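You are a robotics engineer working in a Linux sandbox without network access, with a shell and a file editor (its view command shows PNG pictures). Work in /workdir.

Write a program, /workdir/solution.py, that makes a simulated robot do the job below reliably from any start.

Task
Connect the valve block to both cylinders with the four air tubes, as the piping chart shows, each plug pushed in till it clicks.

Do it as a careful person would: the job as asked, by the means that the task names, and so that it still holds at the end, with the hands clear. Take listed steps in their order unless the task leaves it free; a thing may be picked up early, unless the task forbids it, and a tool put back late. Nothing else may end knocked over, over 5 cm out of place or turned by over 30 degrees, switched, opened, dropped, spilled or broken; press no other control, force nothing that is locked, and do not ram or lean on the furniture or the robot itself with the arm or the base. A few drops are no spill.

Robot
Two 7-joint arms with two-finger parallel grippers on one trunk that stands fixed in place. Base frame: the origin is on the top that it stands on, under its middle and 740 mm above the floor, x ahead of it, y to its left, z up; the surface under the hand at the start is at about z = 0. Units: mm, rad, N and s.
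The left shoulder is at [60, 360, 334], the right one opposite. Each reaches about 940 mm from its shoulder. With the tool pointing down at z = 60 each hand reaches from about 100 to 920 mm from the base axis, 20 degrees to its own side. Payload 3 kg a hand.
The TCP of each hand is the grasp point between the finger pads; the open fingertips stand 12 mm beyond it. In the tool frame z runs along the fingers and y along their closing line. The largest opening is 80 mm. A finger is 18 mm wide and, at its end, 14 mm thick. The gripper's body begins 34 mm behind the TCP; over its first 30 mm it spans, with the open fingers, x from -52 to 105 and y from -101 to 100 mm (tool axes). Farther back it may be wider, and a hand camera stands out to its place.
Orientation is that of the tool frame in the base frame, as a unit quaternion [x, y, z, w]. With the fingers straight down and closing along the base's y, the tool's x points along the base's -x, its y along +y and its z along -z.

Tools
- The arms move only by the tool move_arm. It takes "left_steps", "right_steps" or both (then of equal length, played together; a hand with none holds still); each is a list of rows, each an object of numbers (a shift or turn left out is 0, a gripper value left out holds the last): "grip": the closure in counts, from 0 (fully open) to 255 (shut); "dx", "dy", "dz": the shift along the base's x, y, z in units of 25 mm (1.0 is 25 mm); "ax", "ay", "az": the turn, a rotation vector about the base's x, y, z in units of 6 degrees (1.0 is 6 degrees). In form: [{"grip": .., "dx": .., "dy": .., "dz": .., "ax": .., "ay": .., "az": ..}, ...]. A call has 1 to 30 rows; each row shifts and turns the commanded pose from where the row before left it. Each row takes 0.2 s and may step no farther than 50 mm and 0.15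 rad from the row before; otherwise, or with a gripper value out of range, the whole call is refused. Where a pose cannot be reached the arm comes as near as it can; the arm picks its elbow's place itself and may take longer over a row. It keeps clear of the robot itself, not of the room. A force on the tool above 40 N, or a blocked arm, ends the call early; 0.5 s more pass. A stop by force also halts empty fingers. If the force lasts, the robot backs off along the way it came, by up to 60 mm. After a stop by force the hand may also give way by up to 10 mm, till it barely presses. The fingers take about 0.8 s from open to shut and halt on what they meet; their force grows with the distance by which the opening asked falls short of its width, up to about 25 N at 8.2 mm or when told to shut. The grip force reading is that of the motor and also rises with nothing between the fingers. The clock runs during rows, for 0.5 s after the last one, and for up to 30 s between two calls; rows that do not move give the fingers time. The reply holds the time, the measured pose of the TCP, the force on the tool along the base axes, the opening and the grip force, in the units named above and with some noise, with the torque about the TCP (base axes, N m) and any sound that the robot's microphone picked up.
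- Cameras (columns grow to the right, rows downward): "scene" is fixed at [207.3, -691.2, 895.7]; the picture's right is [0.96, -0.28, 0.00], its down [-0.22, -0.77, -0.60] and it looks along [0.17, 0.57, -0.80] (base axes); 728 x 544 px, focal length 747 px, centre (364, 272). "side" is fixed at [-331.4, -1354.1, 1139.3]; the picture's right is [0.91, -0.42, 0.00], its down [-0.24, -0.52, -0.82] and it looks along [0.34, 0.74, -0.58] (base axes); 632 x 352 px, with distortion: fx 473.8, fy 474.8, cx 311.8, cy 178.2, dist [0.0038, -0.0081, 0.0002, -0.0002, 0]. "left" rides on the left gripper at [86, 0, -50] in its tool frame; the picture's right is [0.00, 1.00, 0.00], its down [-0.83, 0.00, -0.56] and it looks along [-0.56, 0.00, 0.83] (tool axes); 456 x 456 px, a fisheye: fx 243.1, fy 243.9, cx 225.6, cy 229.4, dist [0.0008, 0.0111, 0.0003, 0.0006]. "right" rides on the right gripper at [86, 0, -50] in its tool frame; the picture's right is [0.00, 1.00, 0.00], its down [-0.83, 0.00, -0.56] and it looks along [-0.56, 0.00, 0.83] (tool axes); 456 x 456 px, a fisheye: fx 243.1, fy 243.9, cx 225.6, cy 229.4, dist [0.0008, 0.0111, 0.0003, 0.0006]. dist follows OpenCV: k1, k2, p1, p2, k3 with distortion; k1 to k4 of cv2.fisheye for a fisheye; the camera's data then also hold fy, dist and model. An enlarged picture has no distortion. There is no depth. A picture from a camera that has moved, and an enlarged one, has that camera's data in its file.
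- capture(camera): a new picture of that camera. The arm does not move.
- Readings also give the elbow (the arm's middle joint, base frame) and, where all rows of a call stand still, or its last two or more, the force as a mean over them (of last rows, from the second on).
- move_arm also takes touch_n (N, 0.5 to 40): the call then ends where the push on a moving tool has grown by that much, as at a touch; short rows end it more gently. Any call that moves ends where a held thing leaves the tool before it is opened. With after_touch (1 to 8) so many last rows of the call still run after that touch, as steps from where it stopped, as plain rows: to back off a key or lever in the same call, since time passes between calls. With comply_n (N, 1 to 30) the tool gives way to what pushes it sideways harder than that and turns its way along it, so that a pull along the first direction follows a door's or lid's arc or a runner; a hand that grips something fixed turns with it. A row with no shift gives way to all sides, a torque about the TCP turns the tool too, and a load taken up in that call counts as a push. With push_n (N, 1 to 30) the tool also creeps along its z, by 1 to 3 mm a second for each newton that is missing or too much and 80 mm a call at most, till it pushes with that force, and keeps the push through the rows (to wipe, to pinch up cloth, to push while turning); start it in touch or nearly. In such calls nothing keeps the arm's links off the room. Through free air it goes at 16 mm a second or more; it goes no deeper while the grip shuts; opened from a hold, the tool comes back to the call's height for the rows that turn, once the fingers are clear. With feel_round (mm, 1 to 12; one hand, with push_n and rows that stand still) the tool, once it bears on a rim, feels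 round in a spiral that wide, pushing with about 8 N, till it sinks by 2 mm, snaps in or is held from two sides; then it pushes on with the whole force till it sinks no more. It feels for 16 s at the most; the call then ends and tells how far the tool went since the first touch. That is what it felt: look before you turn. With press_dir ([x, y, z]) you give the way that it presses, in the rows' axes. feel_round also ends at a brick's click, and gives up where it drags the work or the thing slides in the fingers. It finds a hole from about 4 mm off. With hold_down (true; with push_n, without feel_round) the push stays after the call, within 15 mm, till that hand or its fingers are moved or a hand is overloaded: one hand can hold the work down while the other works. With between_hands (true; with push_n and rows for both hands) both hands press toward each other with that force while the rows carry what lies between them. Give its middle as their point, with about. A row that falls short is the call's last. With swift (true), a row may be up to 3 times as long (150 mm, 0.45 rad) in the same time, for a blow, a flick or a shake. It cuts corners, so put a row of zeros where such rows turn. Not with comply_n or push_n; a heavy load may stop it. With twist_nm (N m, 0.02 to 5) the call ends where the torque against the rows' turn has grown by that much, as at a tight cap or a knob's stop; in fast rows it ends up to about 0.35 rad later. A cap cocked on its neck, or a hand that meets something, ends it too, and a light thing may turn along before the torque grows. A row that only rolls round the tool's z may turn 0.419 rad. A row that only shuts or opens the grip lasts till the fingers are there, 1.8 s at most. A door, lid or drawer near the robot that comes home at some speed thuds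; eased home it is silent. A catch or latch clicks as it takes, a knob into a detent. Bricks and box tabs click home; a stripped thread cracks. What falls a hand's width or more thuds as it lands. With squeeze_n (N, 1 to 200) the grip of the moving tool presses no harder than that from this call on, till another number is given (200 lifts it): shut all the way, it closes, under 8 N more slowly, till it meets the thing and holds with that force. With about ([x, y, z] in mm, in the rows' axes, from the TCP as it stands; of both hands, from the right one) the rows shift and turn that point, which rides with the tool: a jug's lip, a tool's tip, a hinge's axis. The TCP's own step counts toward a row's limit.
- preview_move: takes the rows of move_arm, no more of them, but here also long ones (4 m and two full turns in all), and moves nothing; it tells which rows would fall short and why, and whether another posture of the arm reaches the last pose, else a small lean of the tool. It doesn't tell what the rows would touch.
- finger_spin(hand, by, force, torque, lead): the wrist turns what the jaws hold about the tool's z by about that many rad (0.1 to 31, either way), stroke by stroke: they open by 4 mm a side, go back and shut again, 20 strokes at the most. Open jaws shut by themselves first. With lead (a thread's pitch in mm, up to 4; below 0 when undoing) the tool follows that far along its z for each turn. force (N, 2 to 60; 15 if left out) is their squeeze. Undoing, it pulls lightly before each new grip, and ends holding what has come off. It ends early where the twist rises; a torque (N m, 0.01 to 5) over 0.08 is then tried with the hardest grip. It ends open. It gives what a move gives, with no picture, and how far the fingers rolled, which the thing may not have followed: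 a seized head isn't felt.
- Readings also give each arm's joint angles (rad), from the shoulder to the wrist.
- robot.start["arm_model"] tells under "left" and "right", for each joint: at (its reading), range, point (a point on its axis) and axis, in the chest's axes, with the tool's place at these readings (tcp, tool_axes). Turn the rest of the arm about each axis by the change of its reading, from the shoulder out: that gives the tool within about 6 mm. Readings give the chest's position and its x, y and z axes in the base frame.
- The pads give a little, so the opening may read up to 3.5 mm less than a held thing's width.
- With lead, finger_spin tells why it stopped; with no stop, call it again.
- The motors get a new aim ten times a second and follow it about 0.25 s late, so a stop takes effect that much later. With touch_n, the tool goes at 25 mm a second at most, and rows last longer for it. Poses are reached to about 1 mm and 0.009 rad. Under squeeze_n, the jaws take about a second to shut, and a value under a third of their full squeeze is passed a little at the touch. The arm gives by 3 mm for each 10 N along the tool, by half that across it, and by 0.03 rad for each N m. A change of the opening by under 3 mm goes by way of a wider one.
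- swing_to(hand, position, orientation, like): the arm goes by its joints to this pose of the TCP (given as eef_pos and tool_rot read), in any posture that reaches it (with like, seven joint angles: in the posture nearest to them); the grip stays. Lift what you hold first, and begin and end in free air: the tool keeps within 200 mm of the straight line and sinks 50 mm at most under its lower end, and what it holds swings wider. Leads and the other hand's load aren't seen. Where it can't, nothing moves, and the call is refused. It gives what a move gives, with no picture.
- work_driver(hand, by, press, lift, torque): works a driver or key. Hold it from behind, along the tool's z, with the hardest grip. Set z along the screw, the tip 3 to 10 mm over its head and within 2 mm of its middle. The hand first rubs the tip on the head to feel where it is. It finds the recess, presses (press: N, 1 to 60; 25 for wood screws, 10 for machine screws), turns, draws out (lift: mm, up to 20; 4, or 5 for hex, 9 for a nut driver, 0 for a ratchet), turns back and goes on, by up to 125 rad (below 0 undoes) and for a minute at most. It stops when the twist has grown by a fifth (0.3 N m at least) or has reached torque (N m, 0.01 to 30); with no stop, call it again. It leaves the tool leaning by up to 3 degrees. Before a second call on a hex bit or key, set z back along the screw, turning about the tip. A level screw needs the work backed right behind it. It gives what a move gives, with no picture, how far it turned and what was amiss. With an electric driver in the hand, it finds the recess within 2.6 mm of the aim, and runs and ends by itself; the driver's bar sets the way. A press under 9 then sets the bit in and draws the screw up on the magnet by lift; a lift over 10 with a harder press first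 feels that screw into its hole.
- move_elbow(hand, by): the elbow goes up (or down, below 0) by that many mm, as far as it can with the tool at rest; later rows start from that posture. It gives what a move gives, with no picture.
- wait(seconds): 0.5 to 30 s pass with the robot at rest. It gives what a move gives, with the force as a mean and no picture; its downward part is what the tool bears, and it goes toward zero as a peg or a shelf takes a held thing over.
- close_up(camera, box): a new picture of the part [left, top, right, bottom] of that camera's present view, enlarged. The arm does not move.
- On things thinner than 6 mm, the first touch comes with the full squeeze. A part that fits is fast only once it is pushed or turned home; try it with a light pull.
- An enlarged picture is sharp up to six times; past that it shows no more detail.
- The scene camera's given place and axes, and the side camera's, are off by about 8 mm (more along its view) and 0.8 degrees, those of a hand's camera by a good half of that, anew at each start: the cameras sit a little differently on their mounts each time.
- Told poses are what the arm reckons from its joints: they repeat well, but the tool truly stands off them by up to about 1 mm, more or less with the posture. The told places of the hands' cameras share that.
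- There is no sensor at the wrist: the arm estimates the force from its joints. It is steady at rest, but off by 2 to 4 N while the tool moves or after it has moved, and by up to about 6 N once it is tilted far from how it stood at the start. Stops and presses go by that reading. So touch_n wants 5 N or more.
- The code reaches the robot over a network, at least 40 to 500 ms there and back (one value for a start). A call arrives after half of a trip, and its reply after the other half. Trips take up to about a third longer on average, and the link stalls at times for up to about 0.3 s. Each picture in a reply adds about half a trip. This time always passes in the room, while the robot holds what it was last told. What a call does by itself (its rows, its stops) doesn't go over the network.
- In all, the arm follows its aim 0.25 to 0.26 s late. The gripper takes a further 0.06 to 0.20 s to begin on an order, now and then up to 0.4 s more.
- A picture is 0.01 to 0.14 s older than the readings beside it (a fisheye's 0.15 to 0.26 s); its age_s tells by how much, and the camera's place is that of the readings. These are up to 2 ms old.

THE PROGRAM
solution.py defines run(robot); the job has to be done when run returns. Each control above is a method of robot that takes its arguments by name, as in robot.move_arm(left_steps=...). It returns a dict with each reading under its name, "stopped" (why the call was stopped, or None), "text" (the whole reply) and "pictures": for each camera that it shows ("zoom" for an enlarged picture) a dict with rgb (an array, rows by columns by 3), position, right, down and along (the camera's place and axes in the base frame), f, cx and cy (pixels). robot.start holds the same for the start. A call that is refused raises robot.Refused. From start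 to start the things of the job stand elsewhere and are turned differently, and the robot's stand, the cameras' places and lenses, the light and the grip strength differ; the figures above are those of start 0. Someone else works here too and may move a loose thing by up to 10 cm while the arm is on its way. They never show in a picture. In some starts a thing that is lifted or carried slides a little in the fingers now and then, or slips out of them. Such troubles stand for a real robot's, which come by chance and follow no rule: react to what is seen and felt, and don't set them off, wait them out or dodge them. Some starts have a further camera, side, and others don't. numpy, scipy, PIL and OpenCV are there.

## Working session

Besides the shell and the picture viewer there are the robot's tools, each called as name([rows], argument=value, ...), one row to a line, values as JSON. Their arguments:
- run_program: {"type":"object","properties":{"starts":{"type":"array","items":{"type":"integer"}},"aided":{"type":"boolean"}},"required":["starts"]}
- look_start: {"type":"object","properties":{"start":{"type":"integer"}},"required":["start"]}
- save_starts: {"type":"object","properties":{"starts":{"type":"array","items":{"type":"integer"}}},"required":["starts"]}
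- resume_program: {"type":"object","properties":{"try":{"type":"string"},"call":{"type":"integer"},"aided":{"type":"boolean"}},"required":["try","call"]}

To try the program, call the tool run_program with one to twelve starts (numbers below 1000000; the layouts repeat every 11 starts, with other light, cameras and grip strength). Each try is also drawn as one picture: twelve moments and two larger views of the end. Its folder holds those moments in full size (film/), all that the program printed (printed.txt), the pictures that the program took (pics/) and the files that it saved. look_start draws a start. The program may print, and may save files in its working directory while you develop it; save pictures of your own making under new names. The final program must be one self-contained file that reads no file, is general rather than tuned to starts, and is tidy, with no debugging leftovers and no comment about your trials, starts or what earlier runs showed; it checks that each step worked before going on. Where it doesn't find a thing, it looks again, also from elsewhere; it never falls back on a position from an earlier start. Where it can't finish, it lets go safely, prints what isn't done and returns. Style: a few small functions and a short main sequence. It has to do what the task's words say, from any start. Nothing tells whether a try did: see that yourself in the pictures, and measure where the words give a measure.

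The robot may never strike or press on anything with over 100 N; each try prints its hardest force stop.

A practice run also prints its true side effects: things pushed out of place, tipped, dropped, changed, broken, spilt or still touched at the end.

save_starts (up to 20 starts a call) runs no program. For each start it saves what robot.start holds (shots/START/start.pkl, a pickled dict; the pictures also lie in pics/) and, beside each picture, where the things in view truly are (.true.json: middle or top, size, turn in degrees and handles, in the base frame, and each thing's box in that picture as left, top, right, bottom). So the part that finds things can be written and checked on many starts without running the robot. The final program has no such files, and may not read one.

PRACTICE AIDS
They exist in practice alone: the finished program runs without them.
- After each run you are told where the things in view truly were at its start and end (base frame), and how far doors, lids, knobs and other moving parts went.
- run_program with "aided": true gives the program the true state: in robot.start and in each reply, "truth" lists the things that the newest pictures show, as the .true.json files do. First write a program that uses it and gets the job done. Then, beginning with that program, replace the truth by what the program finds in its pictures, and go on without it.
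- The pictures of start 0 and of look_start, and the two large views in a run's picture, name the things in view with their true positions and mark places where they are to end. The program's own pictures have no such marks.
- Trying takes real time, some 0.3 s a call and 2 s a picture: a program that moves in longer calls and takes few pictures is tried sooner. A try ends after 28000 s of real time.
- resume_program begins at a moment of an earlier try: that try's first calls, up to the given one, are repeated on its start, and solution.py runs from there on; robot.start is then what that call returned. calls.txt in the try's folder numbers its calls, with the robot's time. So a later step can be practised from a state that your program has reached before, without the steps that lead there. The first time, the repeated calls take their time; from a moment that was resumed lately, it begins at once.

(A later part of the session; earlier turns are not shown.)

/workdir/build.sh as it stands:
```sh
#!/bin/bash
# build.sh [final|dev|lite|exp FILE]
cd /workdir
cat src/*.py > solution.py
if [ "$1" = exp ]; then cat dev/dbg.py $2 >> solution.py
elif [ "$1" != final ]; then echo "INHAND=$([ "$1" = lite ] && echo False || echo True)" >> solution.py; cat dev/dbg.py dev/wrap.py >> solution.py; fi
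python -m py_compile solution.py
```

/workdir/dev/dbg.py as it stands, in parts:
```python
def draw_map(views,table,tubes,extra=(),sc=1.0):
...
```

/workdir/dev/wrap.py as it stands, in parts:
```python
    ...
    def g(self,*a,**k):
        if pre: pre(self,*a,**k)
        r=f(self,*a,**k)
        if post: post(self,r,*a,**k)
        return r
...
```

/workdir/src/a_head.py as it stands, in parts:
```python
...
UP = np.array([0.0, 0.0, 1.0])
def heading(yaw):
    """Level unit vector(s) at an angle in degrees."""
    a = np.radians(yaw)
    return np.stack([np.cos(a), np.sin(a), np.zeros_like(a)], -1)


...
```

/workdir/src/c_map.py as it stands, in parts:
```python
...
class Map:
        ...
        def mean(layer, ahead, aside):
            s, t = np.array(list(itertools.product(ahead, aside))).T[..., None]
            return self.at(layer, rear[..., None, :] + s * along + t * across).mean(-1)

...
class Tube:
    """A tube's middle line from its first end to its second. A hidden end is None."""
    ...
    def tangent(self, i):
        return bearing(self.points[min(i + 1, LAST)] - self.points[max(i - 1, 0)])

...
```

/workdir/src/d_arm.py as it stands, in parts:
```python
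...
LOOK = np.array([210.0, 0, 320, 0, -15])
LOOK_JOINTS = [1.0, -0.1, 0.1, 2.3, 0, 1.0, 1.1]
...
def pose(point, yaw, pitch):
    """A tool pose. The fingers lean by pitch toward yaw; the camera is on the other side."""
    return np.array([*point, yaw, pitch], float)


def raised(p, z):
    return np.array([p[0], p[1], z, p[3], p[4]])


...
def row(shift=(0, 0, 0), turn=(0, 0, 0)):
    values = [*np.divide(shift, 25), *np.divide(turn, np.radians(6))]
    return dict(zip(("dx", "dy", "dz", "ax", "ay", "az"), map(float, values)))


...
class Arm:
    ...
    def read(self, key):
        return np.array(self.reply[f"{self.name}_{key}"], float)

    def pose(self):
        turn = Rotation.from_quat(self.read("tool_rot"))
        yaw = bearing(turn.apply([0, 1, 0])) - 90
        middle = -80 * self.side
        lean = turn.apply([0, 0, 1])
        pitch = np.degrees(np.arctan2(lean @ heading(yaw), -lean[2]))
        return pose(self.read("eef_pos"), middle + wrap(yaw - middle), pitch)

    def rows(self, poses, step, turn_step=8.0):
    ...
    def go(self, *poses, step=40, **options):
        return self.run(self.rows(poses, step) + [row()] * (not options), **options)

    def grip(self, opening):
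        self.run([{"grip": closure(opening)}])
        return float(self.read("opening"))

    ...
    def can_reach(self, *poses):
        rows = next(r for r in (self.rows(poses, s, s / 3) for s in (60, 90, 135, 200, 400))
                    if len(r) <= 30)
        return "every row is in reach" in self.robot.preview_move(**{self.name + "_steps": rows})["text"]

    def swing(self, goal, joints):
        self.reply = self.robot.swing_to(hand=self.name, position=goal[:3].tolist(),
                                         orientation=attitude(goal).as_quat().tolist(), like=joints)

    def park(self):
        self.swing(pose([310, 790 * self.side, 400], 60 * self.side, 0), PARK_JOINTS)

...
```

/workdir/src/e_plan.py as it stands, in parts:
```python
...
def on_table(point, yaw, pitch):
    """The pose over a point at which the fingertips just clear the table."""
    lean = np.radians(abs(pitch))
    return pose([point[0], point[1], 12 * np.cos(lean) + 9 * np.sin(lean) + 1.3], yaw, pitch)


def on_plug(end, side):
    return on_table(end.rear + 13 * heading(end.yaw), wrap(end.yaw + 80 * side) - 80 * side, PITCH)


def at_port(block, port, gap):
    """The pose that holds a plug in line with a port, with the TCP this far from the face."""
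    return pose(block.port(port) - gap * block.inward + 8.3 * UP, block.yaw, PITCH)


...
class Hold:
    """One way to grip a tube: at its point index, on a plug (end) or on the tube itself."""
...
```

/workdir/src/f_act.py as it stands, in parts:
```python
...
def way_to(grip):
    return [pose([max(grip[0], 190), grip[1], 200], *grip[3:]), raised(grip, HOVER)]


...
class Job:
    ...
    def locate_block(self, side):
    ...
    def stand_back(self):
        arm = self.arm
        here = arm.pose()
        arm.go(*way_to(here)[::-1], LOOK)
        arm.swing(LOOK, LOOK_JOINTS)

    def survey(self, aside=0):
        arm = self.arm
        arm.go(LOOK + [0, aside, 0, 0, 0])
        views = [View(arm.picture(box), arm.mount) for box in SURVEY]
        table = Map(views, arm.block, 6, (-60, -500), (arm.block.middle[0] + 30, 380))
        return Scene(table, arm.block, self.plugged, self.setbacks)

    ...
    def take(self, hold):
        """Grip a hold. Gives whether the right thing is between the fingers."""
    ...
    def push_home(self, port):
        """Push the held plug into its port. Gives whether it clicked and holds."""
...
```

```bash
cd /workdir; cut -c1-220 runs/016_start3/log.txt
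```

```text
   look [209.  -0. 320.  -0. -15.] [ 1.06 -0.39  0.02  2.5   0.26  1.18  0.96] [  37. -399.  657.] None
port right -336 [(0, False), (5, False), (10, False), (15, False), (20, False)]
port right -236 [(0, False), (5, False), (10, False), (15, False), (20, False)]
port right -264 [(0, False), (5, False), (10, False), (15, False), (20, False)]
port right -200 [(0, True), (5, False), (10, False), (15, False), (20, False)]
port right 156 [(0, True), (5, True), (10, True), (15, True), (20, True)]
flip [(150, True), (180, True), (210, True)]
right like None
[148. 145.  34.  85.  20.] True
   low [150. 145.  49.  85.  20.] [ 1.3   0.47  0.11  2.51  0.14 -0.18 -0.23] [ 108. -149.  579.] stopped in row 8 (right hand): the arm was blocked (arm near the robot's body); the commanded pose is now the 
[ 70. 130.  34.  92.  20.] True
   low [113. 130. 156.  92.  20.] [ 0.88  0.11  0.56  2.64 -0.06  0.07 -0.12] [  93. -251.  640.] stopped in row 17 (right hand): the arm was blocked (arm near the robot's body); the commanded pose is now the
[112. 159.  34.  75.  20.] True
   low [112. 159.  34.  75.  20.] [ 1.68  0.55 -0.29  2.43 -0.55 -0.19  0.7 ] [  58. -128.  564.] None
[ 20. 210.  34.  95.  20.] True
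   low [ 19. 210.  34.  95.  20.] [ 1.26  0.64  0.23  2.16 -1.26  0.06  1.01] [ 120. -114.  540.] None
right like [1.3, 0.4, -0.7, 2.3, 0.3, 1.0, 0]
   swung [191. 145. 200.  85.  20.] [ 1.35  0.04 -0.02  2.53  0.23  0.23 -0.37] [  82. -267.  646.] None
[148. 145.  34.  85.  20.] True
   low [148. 146.  56.  84.  20.] [ 1.28  0.45  0.18  2.5   0.4  -0.16 -0.44] [ 105. -153.  583.] stopped in row 6 (right hand): the arm was blocked (arm near the robot's body); the commanded pose is now the 
   swung [190. 130. 200.  92.  20.] [ 1.34  0.   -0.    2.57  0.36  0.25 -0.61] [  79. -279.  650.] None
[ 70. 130.  34.  92.  20.] True
   low [104. 130. 151.  92.  20.] [ 0.88  0.13  0.56  2.64 -0.15  0.05 -0.03] [  97. -247.  638.] stopped in row 6 (right hand): the arm was blocked (arm near the robot's body); the commanded pose is now the 
   swung [190. 159. 200.  75.  20.] [ 1.29  0.07  0.03  2.5  -0.04  0.23  0.05] [  87. -258.  643.] None
[112. 159.  34.  75.  20.] True
   low [112. 159. 130.  75.  20.] [ 1.62  0.23 -0.17  2.54 -0.23  0.03  0.37] [  67. -208.  623.] stopped in row 1 (right hand): the arm was blocked (arm near the robot's body); the commanded pose is now the 
   swung [190. 210. 200.  95.  20.] [ 1.44  0.19 -0.08  2.31  0.37  0.33 -0.62] [  85. -220.  628.] None
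[ 20. 210.  34.  95.  20.] True
   low [ 20. 210.  34.  95.  20.] [ 1.28  0.63  0.21  2.16 -1.21  0.04  0.97] [ 117. -114.  541.] None
right like [0.3, 0.4, 0.7, 2.3, -0.3, 1.0, 0]
   swung [190. 145. 200.  85.  20.] [ 1.09  0.04  0.24  2.54  0.18  0.23 -0.33] [  85. -269.  647.] None
[148. 145.  34.  85.  20.] True
   low [148. 144.  34.  85.  20.] [ 1.3   0.51  0.08  2.5  -0.02 -0.21 -0.11] [ 115. -140.  569.] None
   swung [190. 130. 200.  92.  20.] [ 1.06  0.01  0.28  2.57  0.38  0.25 -0.63] [  80. -278.  650.] None
[ 70. 130.  34.  92.  20.] True
   low [ 72. 130.  48.  92.  20.] [ 1.58  0.45 -0.13  2.56 -0.46 -0.23  0.33] [  69. -149.  583.] stopped in row 8 (right hand): the arm was blocked (forearm on the robot's body); the commanded pose is now th
   swung [190. 159. 200.  75.  20.] [ 0.23  0.16  1.04  2.48 -0.48  0.26  0.37] [ 133. -270.  639.] None
[112. 159.  34.  75.  20.] True
   low [112. 160.  34.  75.  20.] [ 0.96  0.58  0.35  2.25 -1.64  0.15  1.53] [ 174. -149.  556.] None
   swung [190. 210. 200.  95.  20.] [ 0.27  0.39  1.03  2.29 -0.55  0.36  0.04] [ 197. -250.  609.] None
[ 20. 210.  34.  95.  20.] True
   low [ 20. 210.  34.  95.  20.] [ 1.2   0.65  0.28  2.15 -1.29  0.09  1.02] [ 130. -115.  539.] None
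   look [210.   0. 319.   0. -15.] [ 1.07 -0.4   0.01  2.5   0.25  1.18  0.96] [ 37. 400. 657.] None
port left -336 [(0, False), (5, False), (10, False), (15, False), (20, False)]
port left -236 [(0, True), (5, True), (10, True), (15, True), (20, False)]
port left -264 [(0, True), (5, True), (10, True), (15, False), (20, False)]
port left -200 [(0, True), (5, True), (10, True), (15, True), (20, True)]
port left 156 [(0, True), (5, True), (10, True), (15, True), (20, True)]
flip [(150, True), (180, True), (210, True)]
left like None
[ 148. -145.   34.  -85.   20.] True
   low [ 152. -146.   39.  -84.   20.] [ 1.31  0.5   0.1   2.5   0.11 -0.21 -0.2 ] [111. 142. 572.] stopped in row 9 (left hand): the arm was blocked (forearm on the robot's body); the commanded pose is now the
[  70. -130.   34.  -92.   20.] True
   low [ 112. -130.  155.  -92.   19.] [ 0.88  0.11  0.56  2.63 -0.06  0.07 -0.11] [ 93. 251. 640.] stopped in row 17 (left hand): the arm was blocked (arm near the robot's body); the commanded pose is now the 
[ 112. -159.   34.  -75.   20.] True
   low [ 112. -159.   34.  -75.   20.] [ 1.69  0.55 -0.3   2.43 -0.58 -0.19  0.74] [ 57. 127. 563.] None
[  20. -210.   34.  -95.   20.] True
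   low [  21. -210.   34.  -95.   20.] [ 1.24  0.64  0.24  2.16 -1.25  0.06  0.99] [123. 114. 540.] None
left like [1.3, 0.4, -0.7, 2.3, 0.3, 1.0, 0]
   swung [ 190. -145.  200.  -85.   20.] [ 1.36  0.04 -0.02  2.53  0.24  0.23 -0.37] [ 82. 268. 647.] None
[ 148. -145.   34.  -85.   20.] True
   low [ 148. -145.   60.  -85.   20.] [ 1.26  0.44  0.16  2.52  0.2  -0.17 -0.29] [111. 158. 586.] stopped in row 5 (left hand): the arm was blocked (arm near the robot's body); the commanded pose is now the m
   swung [ 190. -130.  200.  -92.   20.] [ 1.32  0.01  0.01  2.57  0.37  0.25 -0.62] [ 80. 278. 649.] None
[  70. -130.   34.  -92.   20.] True
   low [  73. -130.   53.  -92.   20.] [ 1.57  0.43 -0.12  2.56 -0.45 -0.22  0.32] [ 71. 153. 587.] stopped in row 6 (left hand): the arm was blocked (forearm on the robot's body); the commanded pose is now the
   swung [ 190. -159.  200.  -75.   20.] [ 1.3   0.07  0.02  2.5  -0.04  0.22  0.04] [ 86. 258. 643.] None
[ 112. -159.   34.  -75.   20.] True
   low [ 112. -159.  130.  -75.   20.] [ 1.64  0.23 -0.19  2.53 -0.24  0.03  0.39] [ 66. 207. 623.] stopped in row 1 (left hand): the arm was blocked (arm near the robot's body); the commanded pose is now the m
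   swung [ 190. -210.  200.  -95.   20.] [ 1.44  0.19 -0.08  2.31  0.36  0.33 -0.62] [ 85. 220. 628.] None
[  20. -210.   34.  -95.   20.] True
   low [  20. -210.   33.  -95.   20.] [ 1.27  0.64  0.21  2.16 -1.25  0.04  1.  ] [118. 113. 540.] None
left like [0.3, 0.4, 0.7, 2.3, -0.3, 1.0, 0]
   swung [ 190. -145.  200.  -85.   20.] [ 1.1   0.04  0.23  2.54  0.19  0.23 -0.33] [ 86. 268. 646.] None
[ 148. -145.   34.  -85.   20.] True
   low [ 148. -146.   34.  -85.   20.] [ 1.31  0.52  0.08  2.49  0.   -0.21 -0.12] [112. 139. 569.] None
   swung [ 190. -130.  200.  -92.   20.] [ 1.02  0.01  0.32  2.57  0.38  0.25 -0.62] [ 80. 278. 650.] None
[  70. -130.   34.  -92.   20.] True
   low [  70. -130.   71.  -92.   20.] [ 1.51  0.38 -0.07  2.58 -0.46 -0.18  0.31] [ 77. 168. 598.] stopped in row 2 (left hand): the arm was blocked (arm near the robot's body); the commanded pose is now the m
   swung [ 190. -159.  200.  -75.   20.] [ 0.22  0.16  1.05  2.48 -0.47  0.26  0.36] [133. 271. 640.] None
[ 112. -159.   34.  -75.   20.] True
   low [ 111. -160.   34.  -75.   20.] [ 0.95  0.58  0.36  2.25 -1.67  0.16  1.55] [175. 149. 555.] None
   swung [ 191. -210.  200.  -95.   20.] [ 0.26  0.4   1.04  2.29 -0.55  0.37  0.04] [199. 250. 609.] None
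[  20. -210.   34.  -95.   20.] True
   low [  20. -211.   35.  -95.   20.] [ 1.2   0.65  0.29  2.15 -1.32  0.09  1.05] [130. 115. 538.] None
real 328.42994356155396 353.8
```

```bash
cd /workdir; for d in runs/015_start* runs/012_start{1,2,3,4,5,6}; do echo $d $(stat -c %y $d/solution.py | cut -c12-19) $(ls -t --time-style=full-iso -l $d/*.pkl | awk '{print substr($7,1,8)}' | sed -n '1p;$p') $(tail -1 $d/calls.txt); done; nproc; free -m; ps aux --sort=-%cpu | head -5 | cut -c1-150
```

```text
runs/015_start10 10:34:02 11:24:18 10:35:42 906 1931.7 s swing_to
runs/015_start4 10:34:03 11:15:34 10:35:28 914 1759.1 s swing_to
runs/015_start7 10:34:01 11:14:15 10:35:26 826 1462.8 s swing_to
runs/012_start1 09:31:45 09:33:20 09:31:58 46 65.8 s move_arm
runs/012_start2 09:32:41 09:34:05 09:32:54 46 48.7 s move_arm
runs/012_start3 09:32:15 09:33:31 09:32:24 46 43.0 s move_arm
runs/012_start4 09:32:10 09:33:29 09:32:20 46 45.8 s move_arm
runs/012_start5 09:32:13 09:33:41 09:32:24 46 52.8 s move_arm
runs/012_start6 09:31:44 09:33:12 09:31:55 46 54.3 s move_arm
2
               total        used        free      shared  buff/cache   available
Mem:            3984         338        3667          13         204        3646
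Swap:              0           0           0
USER       PID %CPU %MEM    VSZ   RSS TTY      STAT START   TIME COMMAND
root         1  0.3  0.3  65400 13040 ?        S<Ll 07:29   0:54 /process_api --firecracker-init --addr 0.0.0.0:2024 --max-ws-buffer-size 32768 --bloc
root      3046  0.2  0.0      0     0 ?        I    11:55   0:01 [kdamond.0]
root      2778  0.0  0.0      0     0 ?        I    10:33   0:00 [kworker/1:1-cgroup_pidlist_destroy]
```

```bash
cd /workdir; cat > dev/e13.py <<'EOF'
import time,os,pickle
np.set_printoptions(precision=1,suppress=True,linewidth=200)
START=int(os.getcwd().split('start')[-1])
_f=open('log.txt','a')
def log(*a): print(*a,file=_f,flush=True)
def lift(robot):
    L,R=Arm(robot,'left'),Arm(robot,'right')
    for a in (R,L):
        p=a.pose(); a.go(pose([p[0]-60,p[1],420],0,0))
    return L,R
def scan(robot,k,n):
    L,a=lift(robot); L.park(); out={}
    G=list(itertools.product((0,20),(30,60,90,120,150),(20,50,80,110,140,170,200),(-40,20,80,120,160,200,240,280)))
    a.swing(LOOK,LOOK_JOINTS)
    for j in np.random.default_rng(0).permutation(len(G))[k::n]:
        p,yw,x,y=G[j]; g=pose([x,y,32],yw,p); w=way_to(g)
        if not a.can_reach(*w,raised(g,15)): out[G[j]]=None; continue
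        r=a.go(*w,raised(g,70)) or a.go(g,step=5,touch_n=8) or a.run([row()]*3)
        out[G[j]]=(r,a.pose(),a.read('joint angles'),a.read('elbow'))
        a.go(*way_to(a.pose())[::-1]); a.swing(LOOK,LOOK_JOINTS)
        pickle.dump(out,open('scan.pkl','wb'))
def parks(robot):
    L,R=lift(robot); L.park()
    for q1,q2,q4 in ((-1.05,-0.2,2.1),(-1.57,-0.2,2.1),(-2.2,-0.2,2.1),(-2.8,-0.2,2.1),(-0.5,-0.8,1.9),(0,-0.9,1.7),(0.3,-0.9,1.7)):
        m=robot.start['arm_model']['right']; q=[q1,q2,0,q4,0,np.pi-q2-q4 if q2>-0.5 else 1.6,0]
        p=np.array(m['tcp'],float); Q=Rotation.from_matrix(np.array(m['tool_axes']).T)
        for i in range(6,-1,-1):
            T=Rotation.from_rotvec(np.array(m['axis'][i])*(q[i]-m['at'][i])); o=np.array(m['point'][i]); p=o+T.apply(p-o); Q=T*Q
        p=p+[0,0,334]
        try:
            L.park()
            R.reply=robot.swing_to(hand='right',position=p.tolist(),orientation=Q.as_quat().tolist(),like=q)
            L.swing(LOOK,LOOK_JOINTS)
        except robot.Refused as e: log('refused',q,p,str(e)[:150]); continue
        log('park',q,p,R.read('joint angles'),R.read('elbow'))
        for z in (54,115):
            res=[]
            for pit in (-10,0,10,20):
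                xs=[x for x in range(325,240,-10) if L.can_reach(pose([325,-150,170],0,pit),pose([325,-336,z],0,pit),pose([x,-336,z],0,pit))]
                res.append((pit,min(xs) if xs else None))
            log('   z',z,res)
    log(robot.preview_move(left_steps=L.rows([pose([325,-150,170],0,0),pose([325,-336,54],0,0),pose([250,-336,54],0,0)],40))['text'][:400])
def tr(a,tag,col):
    T=a.robot.capture(camera='scene')
    cv2.imwrite(tag+'.png',T['pictures']['scene']['rgb'][...,::-1])
    log(tag,a.pose(),'op',a.read('opening'),'F',a.read('ft_force'),a.reply['stopped'],a.reply.get('heard'),[([int(v) for v in t['centre']],t.get('tilt')) for t in T['truth'] if t['name']==col+' tube plug'])
def lower(self,grip):
    arm=self.arm
    arm.go(raised(grip,grip[2]+25)); arm.go(grip,step=5,touch_n=8); return arm.pose()[2]<grip[2]+2
Job.lower=lower
def hang(robot,index):
    j=Job(robot); L,R=lift(robot); j.arms={1:L,-1:R}; R.park(); j.locate_block(1); a=L
    sc=j.survey(); cv2.imwrite('m0.jpg',draw_map([sc.table.eye],sc.table,sc.tubes))
    t=min((t for t in sc.tubes if t.colour=='blue'),key=lambda t:abs(t.points[:,0].mean()-165))
    if t.points[0,1]>t.points[-1,1]: t=Tube(t.colour,t.ends[::-1],t.points[::-1])
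    h=Hold(t,0,1,on_plug(t.ends[0],1),t.ends[0]) if index==0 else Hold(t,index,1,on_table(t.points[index],t.tangent(index)-180,20))
    log('take',j.take(h)); g=h.grip; tr(a,'t0','blue')
    u=heading(g[3]); d=t.points[-1]-g[:3]; d[2]=0; d/=np.linalg.norm(d)
    for z,s in ((100,10),(200,50),(280,110),(340,170),(400,200),(450,200)):
        a.go(pose(g[:3]*[1,1,0]+s*d+z*UP,*g[3:]),step=20); a.run([row()]*3); tr(a,'z%d'%z,'blue')
    a.go(pose([190,-20,450],-90,20),step=15); tr(a,'over','blue'); a.run([row()]*5); tr(a,'over2','blue')
    for z,s in ((380,0),(330,10),(280,50),(200,115),(100,165)):
        a.go(pose([190,-20-s,z],-90,20),step=15); tr(a,'d%d'%z,'blue')
    if index==0:
        a.go(pose([240,-170,115],-45,20),raised(at_port(a.block,'STOPPER OUT',48),115),step=20); tr(a,'e0','blue')
        a.go(at_port(a.block,'STOPPER OUT',48),step=10); log(j.push_home('STOPPER OUT')); j.plugged['STOPPER OUT']='blue'
        a.grip(24); a.go(at_port(a.block,'STOPPER OUT',32),step=5); tr(a,'e1','blue')
    else:
        a.go(pose([190,-200,20],-90,20),step=15); a.grip(16); tr(a,'e1','blue')
    j.stand_back(); sc=j.survey(); cv2.imwrite('m1.jpg',draw_map([sc.table.eye],sc.table,sc.tubes)); tr(a,'end','blue')
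def run(robot):
    t0=time.time()
    if START==3: parks(robot)
    elif START==4: hang(robot,0)
    elif START==7: hang(robot,8)
    else: scan(robot,START-20,9)
    log('real',time.time()-t0)
EOF
./build.sh exp dev/e13.py
```

```text
(no output)
```

run_program(starts=[3,4,7,20,21,22,23,24,25,26,27,28], aided=true)

```text
start 3: the program ran to its end; ended at 122 s after 529 calls; force stops 0; side effects: none; picture: runs/017_start3/film.png
truly, at the start (base frame, mm): blue air tube middle [64.0, -32.0, 4.0]; blue tube plug middle [86.0, 174.0, 7.0], turned -94.0 degrees; blue tube plug middle [34.0, -237.0, 7.0], turned -76.0 degrees; black air tube middle [215.0, -41.0, 4.0]; black tube plug middle [207.0, 166.0, 7.0], turned -67.0 degrees; black tube plug middle [214.0, -248.0, 7.0], turned -79.0 degrees; blue air tube middle [214.0, -251.0, 8.0]; blue tube plug middle [98.0, -84.0, 7.0], turned 134.0 degrees; blue tube plug middle [282.0, -444.0, 7.0], turned 28.0 degrees; black air tube middle [288.0, -102.0, 6.0]; black tube plug middle [260.0, 104.0, 7.0], turned -174.0 degrees; black tube plug middle [304.0, -308.0, 7.0], turned 3.0 degrees; piping chart middle [545.0, -95.0, 133.0], turned -88.0 degrees; filter bowl middle [200.0, -550.0, 111.0], turned -90.0 degrees; baffle nut middle [200.0, -550.0, 106.0], turned -90.0 degrees; leaflet middle [529.0, -545.0, 133.0], turned -90.0 degrees
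truly, at the end (base frame, mm): blue air tube middle [64.0, -32.0, 4.0]; blue tube plug middle [86.0, 174.0, 7.0], turned -94.0 degrees; blue tube plug middle [34.0, -237.0, 7.0], turned -76.0 degrees; black air tube middle [215.0, -41.0, 4.0]; black tube plug middle [207.0, 166.0, 7.0], turned -67.0 degrees; black tube plug middle [214.0, -248.0, 7.0], turned -79.0 degrees; blue air tube middle [214.0, -251.0, 8.0]; blue tube plug middle [98.0, -84.0, 7.0], turned 134.0 degrees; blue tube plug middle [282.0, -444.0, 7.0], turned 28.0 degrees; black air tube middle [288.0, -102.0, 6.0]; black tube plug middle [260.0, 104.0, 7.0], turned -174.0 degrees; black tube plug middle [304.0, -308.0, 7.0], turned 3.0 degrees; piping chart middle [545.0, -95.0, 133.0], turned -88.0 degrees

start 4: the program ran to its end; ended at 102 s after 75 calls; force stops 0; side effects: none; picture: runs/017_start4/film.png
truly, at the start (base frame, mm): blue air tube middle [235.0, -139.0, 4.0]; blue tube plug middle [280.0, 63.0, 7.0], turned -61.0 degrees; blue tube plug middle [171.0, -336.0, 7.0], turned -94.0 degrees; black air tube middle [99.0, -67.0, 4.0]; black tube plug middle [53.0, 135.0, 7.0], turned -75.0 degrees; black tube plug middle [138.0, -270.0, 7.0], turned -57.0 degrees; blue air tube middle [174.0, -19.0, 4.0]; blue tube plug middle [153.0, 187.0, 7.0], turned -86.0 degrees; blue tube plug middle [184.0, -225.0, 7.0], turned -81.0 degrees; black air tube middle [221.0, -73.0, 9.0]; black tube plug middle [228.0, 134.0, 7.0], turned 172.0 degrees; black tube plug middle [247.0, -277.0, 7.0], turned 14.0 degrees; leaflet middle [529.0, -445.0, 133.0], turned -90.0 degrees; piping chart middle [526.0, 14.0, 133.0], turned -90.0 degrees; fuse carton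 middle [500.0, 310.0, 23.0], turned -85.0 degrees; shim carton middle [595.0, 315.0, 23.0], turned -93.0 degrees
truly, at the end (base frame, mm): blue air tube middle [234.0, -139.0, 4.0]; blue tube plug middle [280.0, 62.0, 7.0], turned -86.0 degrees; blue tube plug middle [171.0, -336.0, 7.0], turned -110.0 degrees; black air tube middle [99.0, -67.0, 4.0]; black tube plug middle [53.0, 135.0, 7.0], turned -75.0 degrees; black tube plug middle [138.0, -270.0, 7.0], turned -57.0 degrees; blue air tube middle [180.0, -46.0, 17.0]; blue tube plug middle [153.0, 146.0, 7.0], turned -169.0 degrees; blue tube plug middle [312.0, -164.0, 44.0], turned -42.0 degrees; black air tube middle [222.0, -73.0, 9.0]; black tube plug middle [228.0, 134.0, 7.0], turned 172.0 degrees; black tube plug middle [247.0, -277.0, 7.0], turned 13.0 degrees; piping chart middle [526.0, 14.0, 133.0], turned -90.0 degrees; scrap tray middle [260.0, -585.0, 13.0], turned -90.0 degrees

start 7: the program ran to its end; ended at 88 s after 70 calls; force stops 0; side effects: none; picture: runs/017_start7/film.png
truly, at the start (base frame, mm): blue air tube middle [83.0, 38.0, 4.0]; blue tube plug middle [133.0, 239.0, 7.0], turned -102.0 degrees; blue tube plug middle [24.0, -161.0, 7.0], turned -84.0 degrees; black air tube middle [207.0, 64.0, 4.0]; black tube plug middle [205.0, 271.0, 7.0], turned -108.0 degrees; black tube plug middle [232.0, -141.0, 7.0], turned -49.0 degrees; blue air tube middle [153.0, -47.0, 4.0]; blue tube plug middle [151.0, 160.0, 7.0], turned -78.0 degrees; blue tube plug middle [150.0, -254.0, 7.0], turned -71.0 degrees; black air tube middle [306.0, 65.0, 4.0]; black tube plug middle [318.0, 272.0, 7.0], turned -98.0 degrees; black tube plug middle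 [290.0, -141.0, 7.0], turned -90.0 degrees; piping chart middle [535.0, 15.0, 133.0], turned -88.0 degrees; leaflet middle [529.0, -445.0, 133.0], turned -90.0 degrees; fuse carton middle [500.0, 310.0, 23.0], turned -85.0 degrees; shim carton middle [595.0, 315.0, 23.0], turned -93.0 degrees
truly, at the end (base frame, mm): blue air tube middle [83.0, 38.0, 4.0]; blue tube plug middle [133.0, 239.0, 7.0], turned -102.0 degrees; blue tube plug middle [24.0, -161.0, 7.0], turned -84.0 degrees; black air tube middle [209.0, 65.0, 4.0]; black tube plug middle [205.0, 272.0, 7.0], turned -94.0 degrees; black tube plug middle [232.0, -141.0, 7.0], turned -60.0 degrees; blue air tube middle [188.0, -77.0, 7.0]; blue tube plug middle [177.0, 130.0, 7.0], turned 8.0 degrees; blue tube plug middle [185.0, -284.0, 7.0], turned 174.0 degrees; black air tube middle [306.0, 65.0, 4.0]; black tube plug middle [318.0, 272.0, 7.0], turned -98.0 degrees; black tube plug middle [290.0, -141.0, 7.0], turned -90.0 degrees; piping chart middle [535.0, 15.0, 133.0], turned -88.0 degrees; scrap tray middle [260.0, -585.0, 13.0], turned -90.0 degrees

start 20: the program ran to its end; ended at 422 s after 208 calls; force stops 0; side effects: none; picture: runs/017_start20/film.png
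truly, at the start (base frame, mm): blue air tube middle [191.0, 54.0, 4.0]; blue tube plug middle [175.0, 259.0, 7.0], turned -125.0 degrees; blue tube plug middle [244.0, -145.0, 7.0], turned -36.0 degrees; black air tube middle [93.0, -25.0, 4.0]; black tube plug middle [139.0, 177.0, 7.0], turned -89.0 degrees; black tube plug middle [39.0, -224.0, 7.0], turned -81.0 degrees; blue air tube middle [271.0, 56.0, 4.0]; blue tube plug middle [232.0, 260.0, 7.0], turned -81.0 degrees; blue tube plug middle [309.0, -147.0, 7.0], turned -72.0 degrees; black air tube middle [249.0, -116.0, 4.0]; black tube plug middle [215.0, 89.0, 7.0], turned -86.0 degrees; black tube plug middle [284.0, -320.0, 7.0], turned -72.0 degrees; leaflet middle [529.0, -445.0, 133.0], turned -90.0 degrees; piping chart middle [526.0, 21.0, 133.0], turned -91.0 degrees; filter bowl middle [200.0, -450.0, 111.0], turned -90.0 degrees; baffle nut middle [200.0, -450.0, 106.0], turned -90.0 degrees
truly, at the end (base frame, mm): blue air tube middle [191.0, 54.0, 4.0]; blue tube plug middle [175.0, 259.0, 7.0], turned -125.0 degrees; blue tube plug middle [244.0, -145.0, 7.0], turned -36.0 degrees; black air tube middle [93.0, -25.0, 4.0]; black tube plug middle [139.0, 177.0, 7.0], turned -89.0 degrees; black tube plug middle [39.0, -224.0, 7.0], turned -81.0 degrees; blue air tube middle [271.0, 56.0, 4.0]; blue tube plug middle [232.0, 260.0, 7.0], turned -81.0 degrees; blue tube plug middle [309.0, -147.0, 7.0], turned -72.0 degrees; black air tube middle [249.0, -116.0, 4.0]; black tube plug middle [215.0, 89.0, 7.0], turned -86.0 degrees; black tube plug middle [284.0, -320.0, 7.0], turned -72.0 degrees; piping chart middle [526.0, 21.0, 133.0], turned -91.0 degrees

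start 21: the program ran to its end; ended at 334 s after 190 calls; force stops 0; side effects: none; picture: runs/017_start21/film.png
truly, at the start (base frame, mm): blue air tube middle [65.0, -13.0, 4.0]; blue tube plug middle [45.0, 194.0, 7.0], turned -85.0 degrees; blue tube plug middle [76.0, -219.0, 7.0], turned -65.0 degrees; black air tube middle [241.0, -119.0, 4.0]; black tube plug middle [274.0, 85.0, 7.0], turned -76.0 degrees; black tube plug middle [190.0, -319.0, 7.0], turned -103.0 degrees; blue air tube middle [154.0, 28.0, 4.0]; blue tube plug middle [94.0, 226.0, 7.0], turned -69.0 degrees; blue tube plug middle [206.0, -172.0, 7.0], turned -69.0 degrees; black air tube middle [219.0, -11.0, 6.0]; black tube plug middle [169.0, 188.0, 7.0], turned -97.0 degrees; black tube plug middle [302.0, -200.0, 7.0], turned 122.0 degrees; leaflet middle [529.0, -445.0, 133.0], turned -90.0 degrees; piping chart middle [537.0, 20.0, 133.0], turned -91.0 degrees; fuse carton middle [500.0, 310.0, 23.0], turned -85.0 degrees; filter bowl middle [200.0, -450.0, 111.0], turned -90.0 degrees
truly, at the end (base frame, mm): blue air tube middle [65.0, -13.0, 4.0]; blue tube plug middle [45.0, 194.0, 7.0], turned -85.0 degrees; blue tube plug middle [76.0, -219.0, 7.0], turned -65.0 degrees; black air tube middle [241.0, -119.0, 4.0]; black tube plug middle [274.0, 85.0, 7.0], turned -76.0 degrees; black tube plug middle [190.0, -319.0, 7.0], turned -103.0 degrees; blue air tube middle [154.0, 28.0, 4.0]; blue tube plug middle [94.0, 226.0, 7.0], turned -69.0 degrees; blue tube plug middle [206.0, -172.0, 7.0], turned -69.0 degrees; black air tube middle [219.0, -11.0, 6.0]; black tube plug middle [169.0, 188.0, 7.0], turned -97.0 degrees; black tube plug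 middle [302.0, -200.0, 7.0], turned 122.0 degrees; piping chart middle [537.0, 20.0, 133.0], turned -91.0 degrees

start 22: the program ran to its end; ended at 303 s after 176 calls; force stops 0; side effects: none; picture: runs/017_start22/film.png
truly, at the start (base frame, mm): blue air tube middle [93.0, 3.0, 4.0]; blue tube plug middle [79.0, 210.0, 7.0], turned -84.0 degrees; blue tube plug middle [100.0, -204.0, 7.0], turned -66.0 degrees; black air tube middle [230.0, 75.0, 4.0]; black tube plug middle [159.0, 270.0, 7.0], turned -98.0 degrees; black tube plug middle [308.0, -117.0, 7.0], turned -62.0 degrees; blue air tube middle [246.0, -117.0, 7.0]; blue tube plug middle [304.0, 81.0, 7.0], turned -22.0 degrees; blue tube plug middle [200.0, -319.0, 8.0], turned 168.0 degrees; black air tube middle [271.0, -89.0, 10.0]; black tube plug middle [309.0, 115.0, 14.0], turned 65.0 degrees; black tube plug middle [218.0, -288.0, 7.0], turned -147.0 degrees; piping chart middle [549.0, -8.0, 133.0], turned -91.0 degrees; leaflet middle [529.0, -445.0, 133.0], turned -90.0 degrees; fuse carton middle [500.0, 310.0, 23.0], turned -85.0 degrees; shim carton middle [595.0, 315.0, 23.0], turned -93.0 degrees
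truly, at the end (base frame, mm): blue air tube middle [93.0, 3.0, 4.0]; blue tube plug middle [79.0, 210.0, 7.0], turned -84.0 degrees; blue tube plug middle [100.0, -204.0, 7.0], turned -66.0 degrees; black air tube middle [230.0, 75.0, 4.0]; black tube plug middle [159.0, 270.0, 7.0], turned -98.0 degrees; black tube plug middle [308.0, -117.0, 7.0], turned -62.0 degrees; blue air tube middle [246.0, -117.0, 7.0]; blue tube plug middle [304.0, 81.0, 7.0], turned -22.0 degrees; blue tube plug middle [200.0, -319.0, 8.0], turned 168.0 degrees; black air tube middle [271.0, -89.0, 10.0]; black tube plug middle [309.0, 115.0, 14.0], turned 65.0 degrees; black tube plug middle [218.0, -288.0, 7.0], turned -147.0 degrees; piping chart middle [549.0, -8.0, 133.0], turned -91.0 degrees

start 23: the program ran to its end; ended at 368 s after 200 calls; force stops 0; side effects: none; picture: runs/017_start23/film.png
truly, at the start (base frame, mm): blue air tube middle [75.0, 53.0, 4.0]; blue tube plug middle [133.0, 252.0, 7.0], turned -104.0 degrees; blue tube plug middle [9.0, -143.0, 7.0], turned -87.0 degrees; black air tube middle [248.0, -133.0, 8.0]; black tube plug middle [291.0, 69.0, 7.0], turned 78.0 degrees; black tube plug middle [196.0, -334.0, 7.0], turned -74.0 degrees; blue air tube middle [248.0, 56.0, 6.0]; blue tube plug middle [217.0, 261.0, 7.0], turned 168.0 degrees; blue tube plug middle [272.0, -149.0, 7.0], turned -79.0 degrees; black air tube middle [244.0, -8.0, 4.0]; black tube plug middle [269.0, 198.0, 7.0], turned -88.0 degrees; black tube plug middle [212.0, -213.0, 7.0], turned -84.0 degrees; piping chart middle [547.0, 3.0, 133.0], turned -91.0 degrees; leaflet middle [529.0, -445.0, 133.0], turned -90.0 degrees; fuse carton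 middle [500.0, 310.0, 23.0], turned -85.0 degrees; shim carton middle [595.0, 315.0, 23.0], turned -93.0 degrees
truly, at the end (base frame, mm): blue air tube middle [75.0, 53.0, 4.0]; blue tube plug middle [133.0, 252.0, 7.0], turned -104.0 degrees; blue tube plug middle [9.0, -143.0, 7.0], turned -87.0 degrees; black air tube middle [248.0, -133.0, 8.0]; black tube plug middle [291.0, 69.0, 7.0], turned 78.0 degrees; black tube plug middle [196.0, -334.0, 7.0], turned -74.0 degrees; blue air tube middle [248.0, 56.0, 6.0]; blue tube plug middle [217.0, 261.0, 7.0], turned 168.0 degrees; blue tube plug middle [272.0, -149.0, 7.0], turned -79.0 degrees; black air tube middle [244.0, -8.0, 4.0]; black tube plug middle [269.0, 198.0, 7.0], turned -88.0 degrees; black tube plug middle [212.0, -213.0, 7.0], turned -84.0 degrees; piping chart middle [547.0, 3.0, 133.0], turned -91.0 degrees

start 24: the program ran to its end; ended at 423 s after 221 calls; force stops 0; side effects: none; picture: runs/017_start24/film.png
truly, at the start (base frame, mm): blue air tube middle [145.0, -24.0, 7.0]; blue tube plug middle [195.0, 176.0, 7.0], turned -155.0 degrees; blue tube plug middle [58.0, -210.0, 7.0], turned 52.0 degrees; black air tube middle [125.0, 21.0, 4.0]; black tube plug middle [98.0, 226.0, 7.0], turned -96.0 degrees; black tube plug middle [153.0, -184.0, 7.0], turned -90.0 degrees; blue air tube middle [293.0, 8.0, 4.0]; blue tube plug middle [285.0, 215.0, 7.0], turned -85.0 degrees; blue tube plug middle [292.0, -199.0, 7.0], turned -68.0 degrees; black air tube middle [234.0, -82.0, 4.0]; black tube plug middle [273.0, 122.0, 7.0], turned -98.0 degrees; black tube plug middle [188.0, -283.0, 7.0], turned -81.0 degrees; piping chart middle [533.0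, 9.0, 133.0], turned -89.0 degrees; leaflet middle [529.0, -445.0, 133.0], turned -90.0 degrees; fuse carton middle [500.0, 310.0, 23.0], turned -85.0 degrees; shim carton middle [595.0, 315.0, 23.0], turned -93.0 degrees
truly, at the end (base frame, mm): blue air tube middle [145.0, -24.0, 7.0]; blue tube plug middle [195.0, 176.0, 7.0], turned -155.0 degrees; blue tube plug middle [58.0, -210.0, 7.0], turned 52.0 degrees; black air tube middle [125.0, 21.0, 4.0]; black tube plug middle [98.0, 226.0, 7.0], turned -96.0 degrees; black tube plug middle [153.0, -184.0, 7.0], turned -90.0 degrees; blue air tube middle [293.0, 8.0, 4.0]; blue tube plug middle [285.0, 215.0, 7.0], turned -85.0 degrees; blue tube plug middle [292.0, -199.0, 7.0], turned -68.0 degrees; black air tube middle [234.0, -82.0, 4.0]; black tube plug middle [273.0, 122.0, 7.0], turned -98.0 degrees; black tube plug middle [188.0, -283.0, 7.0], turned -81.0 degrees; piping chart middle [533.0, 9.0, 133.0], turned -89.0 degrees

start 25: the program ran to its end; ended at 399 s after 201 calls; force stops 1, the hardest at 40 N; side effects: none; picture: runs/017_start25/film.png
truly, at the start (base frame, mm): blue air tube middle [64.0, -32.0, 4.0]; blue tube plug middle [86.0, 174.0, 7.0], turned -94.0 degrees; blue tube plug middle [34.0, -237.0, 7.0], turned -76.0 degrees; black air tube middle [215.0, -41.0, 4.0]; black tube plug middle [207.0, 166.0, 7.0], turned -67.0 degrees; black tube plug middle [214.0, -248.0, 7.0], turned -79.0 degrees; blue air tube middle [214.0, -251.0, 8.0]; blue tube plug middle [98.0, -84.0, 7.0], turned 134.0 degrees; blue tube plug middle [282.0, -444.0, 7.0], turned 28.0 degrees; black air tube middle [288.0, -102.0, 6.0]; black tube plug middle [260.0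, 104.0, 7.0], turned -174.0 degrees; black tube plug middle [304.0, -308.0, 7.0], turned 3.0 degrees; filter bowl middle [200.0, -550.0, 111.0], turned -90.0 degrees; baffle nut middle [200.0, -550.0, 106.0], turned -90.0 degrees; bowl guard middle [200.0, -550.0, 97.0], turned -90.0 degrees; piping chart middle [545.0, -95.0, 133.0], turned -88.0 degrees
truly, at the end (base frame, mm): blue air tube middle [64.0, -32.0, 4.0]; blue tube plug middle [86.0, 174.0, 7.0], turned -94.0 degrees; blue tube plug middle [34.0, -237.0, 7.0], turned -76.0 degrees; black air tube middle [215.0, -41.0, 4.0]; black tube plug middle [207.0, 166.0, 7.0], turned -67.0 degrees; black tube plug middle [214.0, -248.0, 7.0], turned -79.0 degrees; blue air tube middle [214.0, -251.0, 8.0]; blue tube plug middle [98.0, -84.0, 7.0], turned 134.0 degrees; blue tube plug middle [282.0, -444.0, 7.0], turned 28.0 degrees; black air tube middle [288.0, -102.0, 6.0]; black tube plug middle [260.0, 104.0, 7.0], turned -174.0 degrees; black tube plug middle [304.0, -308.0, 7.0], turned 3.0 degrees; shim carton middle [595.0, 215.0, 23.0], turned -93.0 degrees; fuse carton middle [500.0, 210.0, 23.0], turned -85.0 degrees; piping chart middle [545.0, -95.0, 133.0], turned -88.0 degrees; clip carton middle [490.0, 340.0, 23.0], turned -97.0 degrees

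start 26: the program ran to its end; ended at 457 s after 216 calls; force stops 1, the hardest at 40 N; side effects: none; picture: runs/017_start26/film.png
truly, at the start (base frame, mm): blue air tube middle [235.0, -139.0, 4.0]; blue tube plug middle [280.0, 63.0, 7.0], turned -61.0 degrees; blue tube plug middle [171.0, -336.0, 7.0], turned -94.0 degrees; black air tube middle [99.0, -67.0, 4.0]; black tube plug middle [53.0, 135.0, 7.0], turned -75.0 degrees; black tube plug middle [138.0, -270.0, 7.0], turned -57.0 degrees; blue air tube middle [174.0, -19.0, 4.0]; blue tube plug middle [153.0, 187.0, 7.0], turned -86.0 degrees; blue tube plug middle [184.0, -225.0, 7.0], turned -81.0 degrees; black air tube middle [221.0, -73.0, 9.0]; black tube plug middle [228.0, 134.0, 7.0], turned 172.0 degrees; black tube plug middle [247.0, -277.0, 7.0], turned 14.0 degrees; piping chart middle [526.0, 14.0, 133.0], turned -90.0 degrees; leaflet middle [529.0, -445.0, 133.0], turned -90.0 degrees; fuse carton middle [500.0, 310.0, 23.0], turned -85.0 degrees; shim carton middle [595.0, 315.0, 23.0], turned -93.0 degrees
truly, at the end (base frame, mm): blue air tube middle [235.0, -139.0, 4.0]; blue tube plug middle [280.0, 63.0, 7.0], turned -61.0 degrees; blue tube plug middle [171.0, -336.0, 7.0], turned -94.0 degrees; black air tube middle [99.0, -67.0, 4.0]; black tube plug middle [53.0, 135.0, 7.0], turned -75.0 degrees; black tube plug middle [138.0, -270.0, 7.0], turned -57.0 degrees; blue air tube middle [174.0, -19.0, 4.0]; blue tube plug middle [153.0, 187.0, 7.0], turned -86.0 degrees; blue tube plug middle [184.0, -225.0, 7.0], turned -81.0 degrees; black air tube middle [222.0, -73.0, 9.0]; black tube plug middle [228.0, 134.0, 7.0], turned 172.0 degrees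; black tube plug middle [247.0, -277.0, 7.0], turned 14.0 degrees; piping chart middle [526.0, 14.0, 133.0], turned -90.0 degrees; shim carton middle [595.0, 315.0, 23.0], turned -93.0 degrees; fuse carton middle [500.0, 310.0, 23.0], turned -85.0 degrees

start 27: the program ran to its end; ended at 405 s after 213 calls; force stops 0; side effects: none; picture: runs/017_start27/film.png
truly, at the start (base frame, mm): blue air tube middle [41.0, -34.0, 4.0]; blue tube plug middle [69.0, 171.0, 7.0], turned -95.0 degrees; blue tube plug middle [4.0, -238.0, 7.0], turned -78.0 degrees; black air tube middle [140.0, -64.0, 4.0]; black tube plug middle [131.0, 143.0, 7.0], turned -85.0 degrees; black tube plug middle [141.0, -271.0, 7.0], turned -68.0 degrees; blue air tube middle [278.0, -137.0, 6.0]; blue tube plug middle [283.0, 70.0, 7.0], turned 174.0 degrees; blue tube plug middle [273.0, -344.0, 7.0], turned -1.0 degrees; black air tube middle [238.0, -71.0, 4.0]; black tube plug middle [245.0, 136.0, 7.0], turned -89.0 degrees; black tube plug middle [223.0, -277.0, 7.0], turned -72.0 degrees; leaflet middle [529.0, -445.0, 133.0], turned -90.0 degrees; piping chart middle [522.0, 6.0, 133.0], turned -92.0 degrees; filter bowl middle [200.0, -450.0, 111.0], turned -90.0 degrees; fuse carton middle [500.0, 310.0, 23.0], turned -85.0 degrees
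truly, at the end (base frame, mm): blue air tube middle [41.0, -34.0, 4.0]; blue tube plug middle [69.0, 171.0, 7.0], turned -95.0 degrees; blue tube plug middle [4.0, -238.0, 7.0], turned -78.0 degrees; black air tube middle [140.0, -64.0, 4.0]; black tube plug middle [131.0, 143.0, 7.0], turned -85.0 degrees; black tube plug middle [141.0, -271.0, 7.0], turned -68.0 degrees; blue air tube middle [278.0, -137.0, 6.0]; blue tube plug middle [283.0, 70.0, 7.0], turned 174.0 degrees; blue tube plug middle [273.0, -344.0, 7.0], turned -1.0 degrees; black air tube middle [238.0, -71.0, 4.0]; black tube plug middle [245.0, 136.0, 7.0], turned -89.0 degrees; black tube plug middle [223.0, -277.0, 7.0], turned -72.0 degrees; piping chart middle [522.0, 6.0, 133.0], turned -92.0 degrees

start 28: the program ran to its end; ended at 406 s after 216 calls; force stops 1, the hardest at 40 N; side effects: none; picture: runs/017_start28/film.png
truly, at the start (base frame, mm): blue air tube middle [182.0, -218.0, 4.0]; blue tube plug middle [156.0, -13.0, 7.0], turned -80.0 degrees; blue tube plug middle [200.0, -424.0, 7.0], turned -63.0 degrees; black air tube middle [120.0, -51.0, 4.0]; black tube plug middle [84.0, 152.0, 7.0], turned -77.0 degrees; black tube plug middle [148.0, -257.0, 7.0], turned -60.0 degrees; blue air tube middle [174.0, -29.0, 4.0]; blue tube plug middle [127.0, 173.0, 7.0], turned -74.0 degrees; blue tube plug middle [213.0, -232.0, 7.0], turned -57.0 degrees; black air tube middle [259.0, -172.0, 4.0]; black tube plug middle [274.0, 34.0, 7.0], turned -92.0 degrees; black tube plug middle [236.0, -378.0, 7.0], turned -74.0 degrees; piping chart middle [544.0, -100.0, 133.0], turned -90.0 degrees; leaflet middle [529.0, -545.0, 133.0], turned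 -90.0 degrees; filter bowl middle [200.0, -550.0, 111.0], turned -90.0 degrees; baffle nut middle [200.0, -550.0, 106.0], turned -90.0 degrees
truly, at the end (base frame, mm): blue air tube middle [182.0, -218.0, 4.0]; blue tube plug middle [156.0, -13.0, 7.0], turned -80.0 degrees; blue tube plug middle [200.0, -424.0, 7.0], turned -63.0 degrees; black air tube middle [120.0, -51.0, 4.0]; black tube plug middle [84.0, 152.0, 7.0], turned -77.0 degrees; black tube plug middle [148.0, -257.0, 7.0], turned -60.0 degrees; blue air tube middle [174.0, -29.0, 4.0]; blue tube plug middle [127.0, 173.0, 7.0], turned -74.0 degrees; blue tube plug middle [213.0, -232.0, 7.0], turned -57.0 degrees; black air tube middle [259.0, -172.0, 4.0]; black tube plug middle [274.0, 34.0, 7.0], turned -92.0 degrees; black tube plug middle [236.0, -378.0, 7.0], turned -74.0 degrees; shim carton middle [595.0, 215.0, 23.0], turned -93.0 degrees; fuse carton middle [500.0, 210.0, 23.0], turned -85.0 degrees; piping chart middle [544.0, -100.0, 133.0], turned -90.0 degrees; seal carton middle [590.0, 350.0, 23.0], turned -86.0 degrees
```

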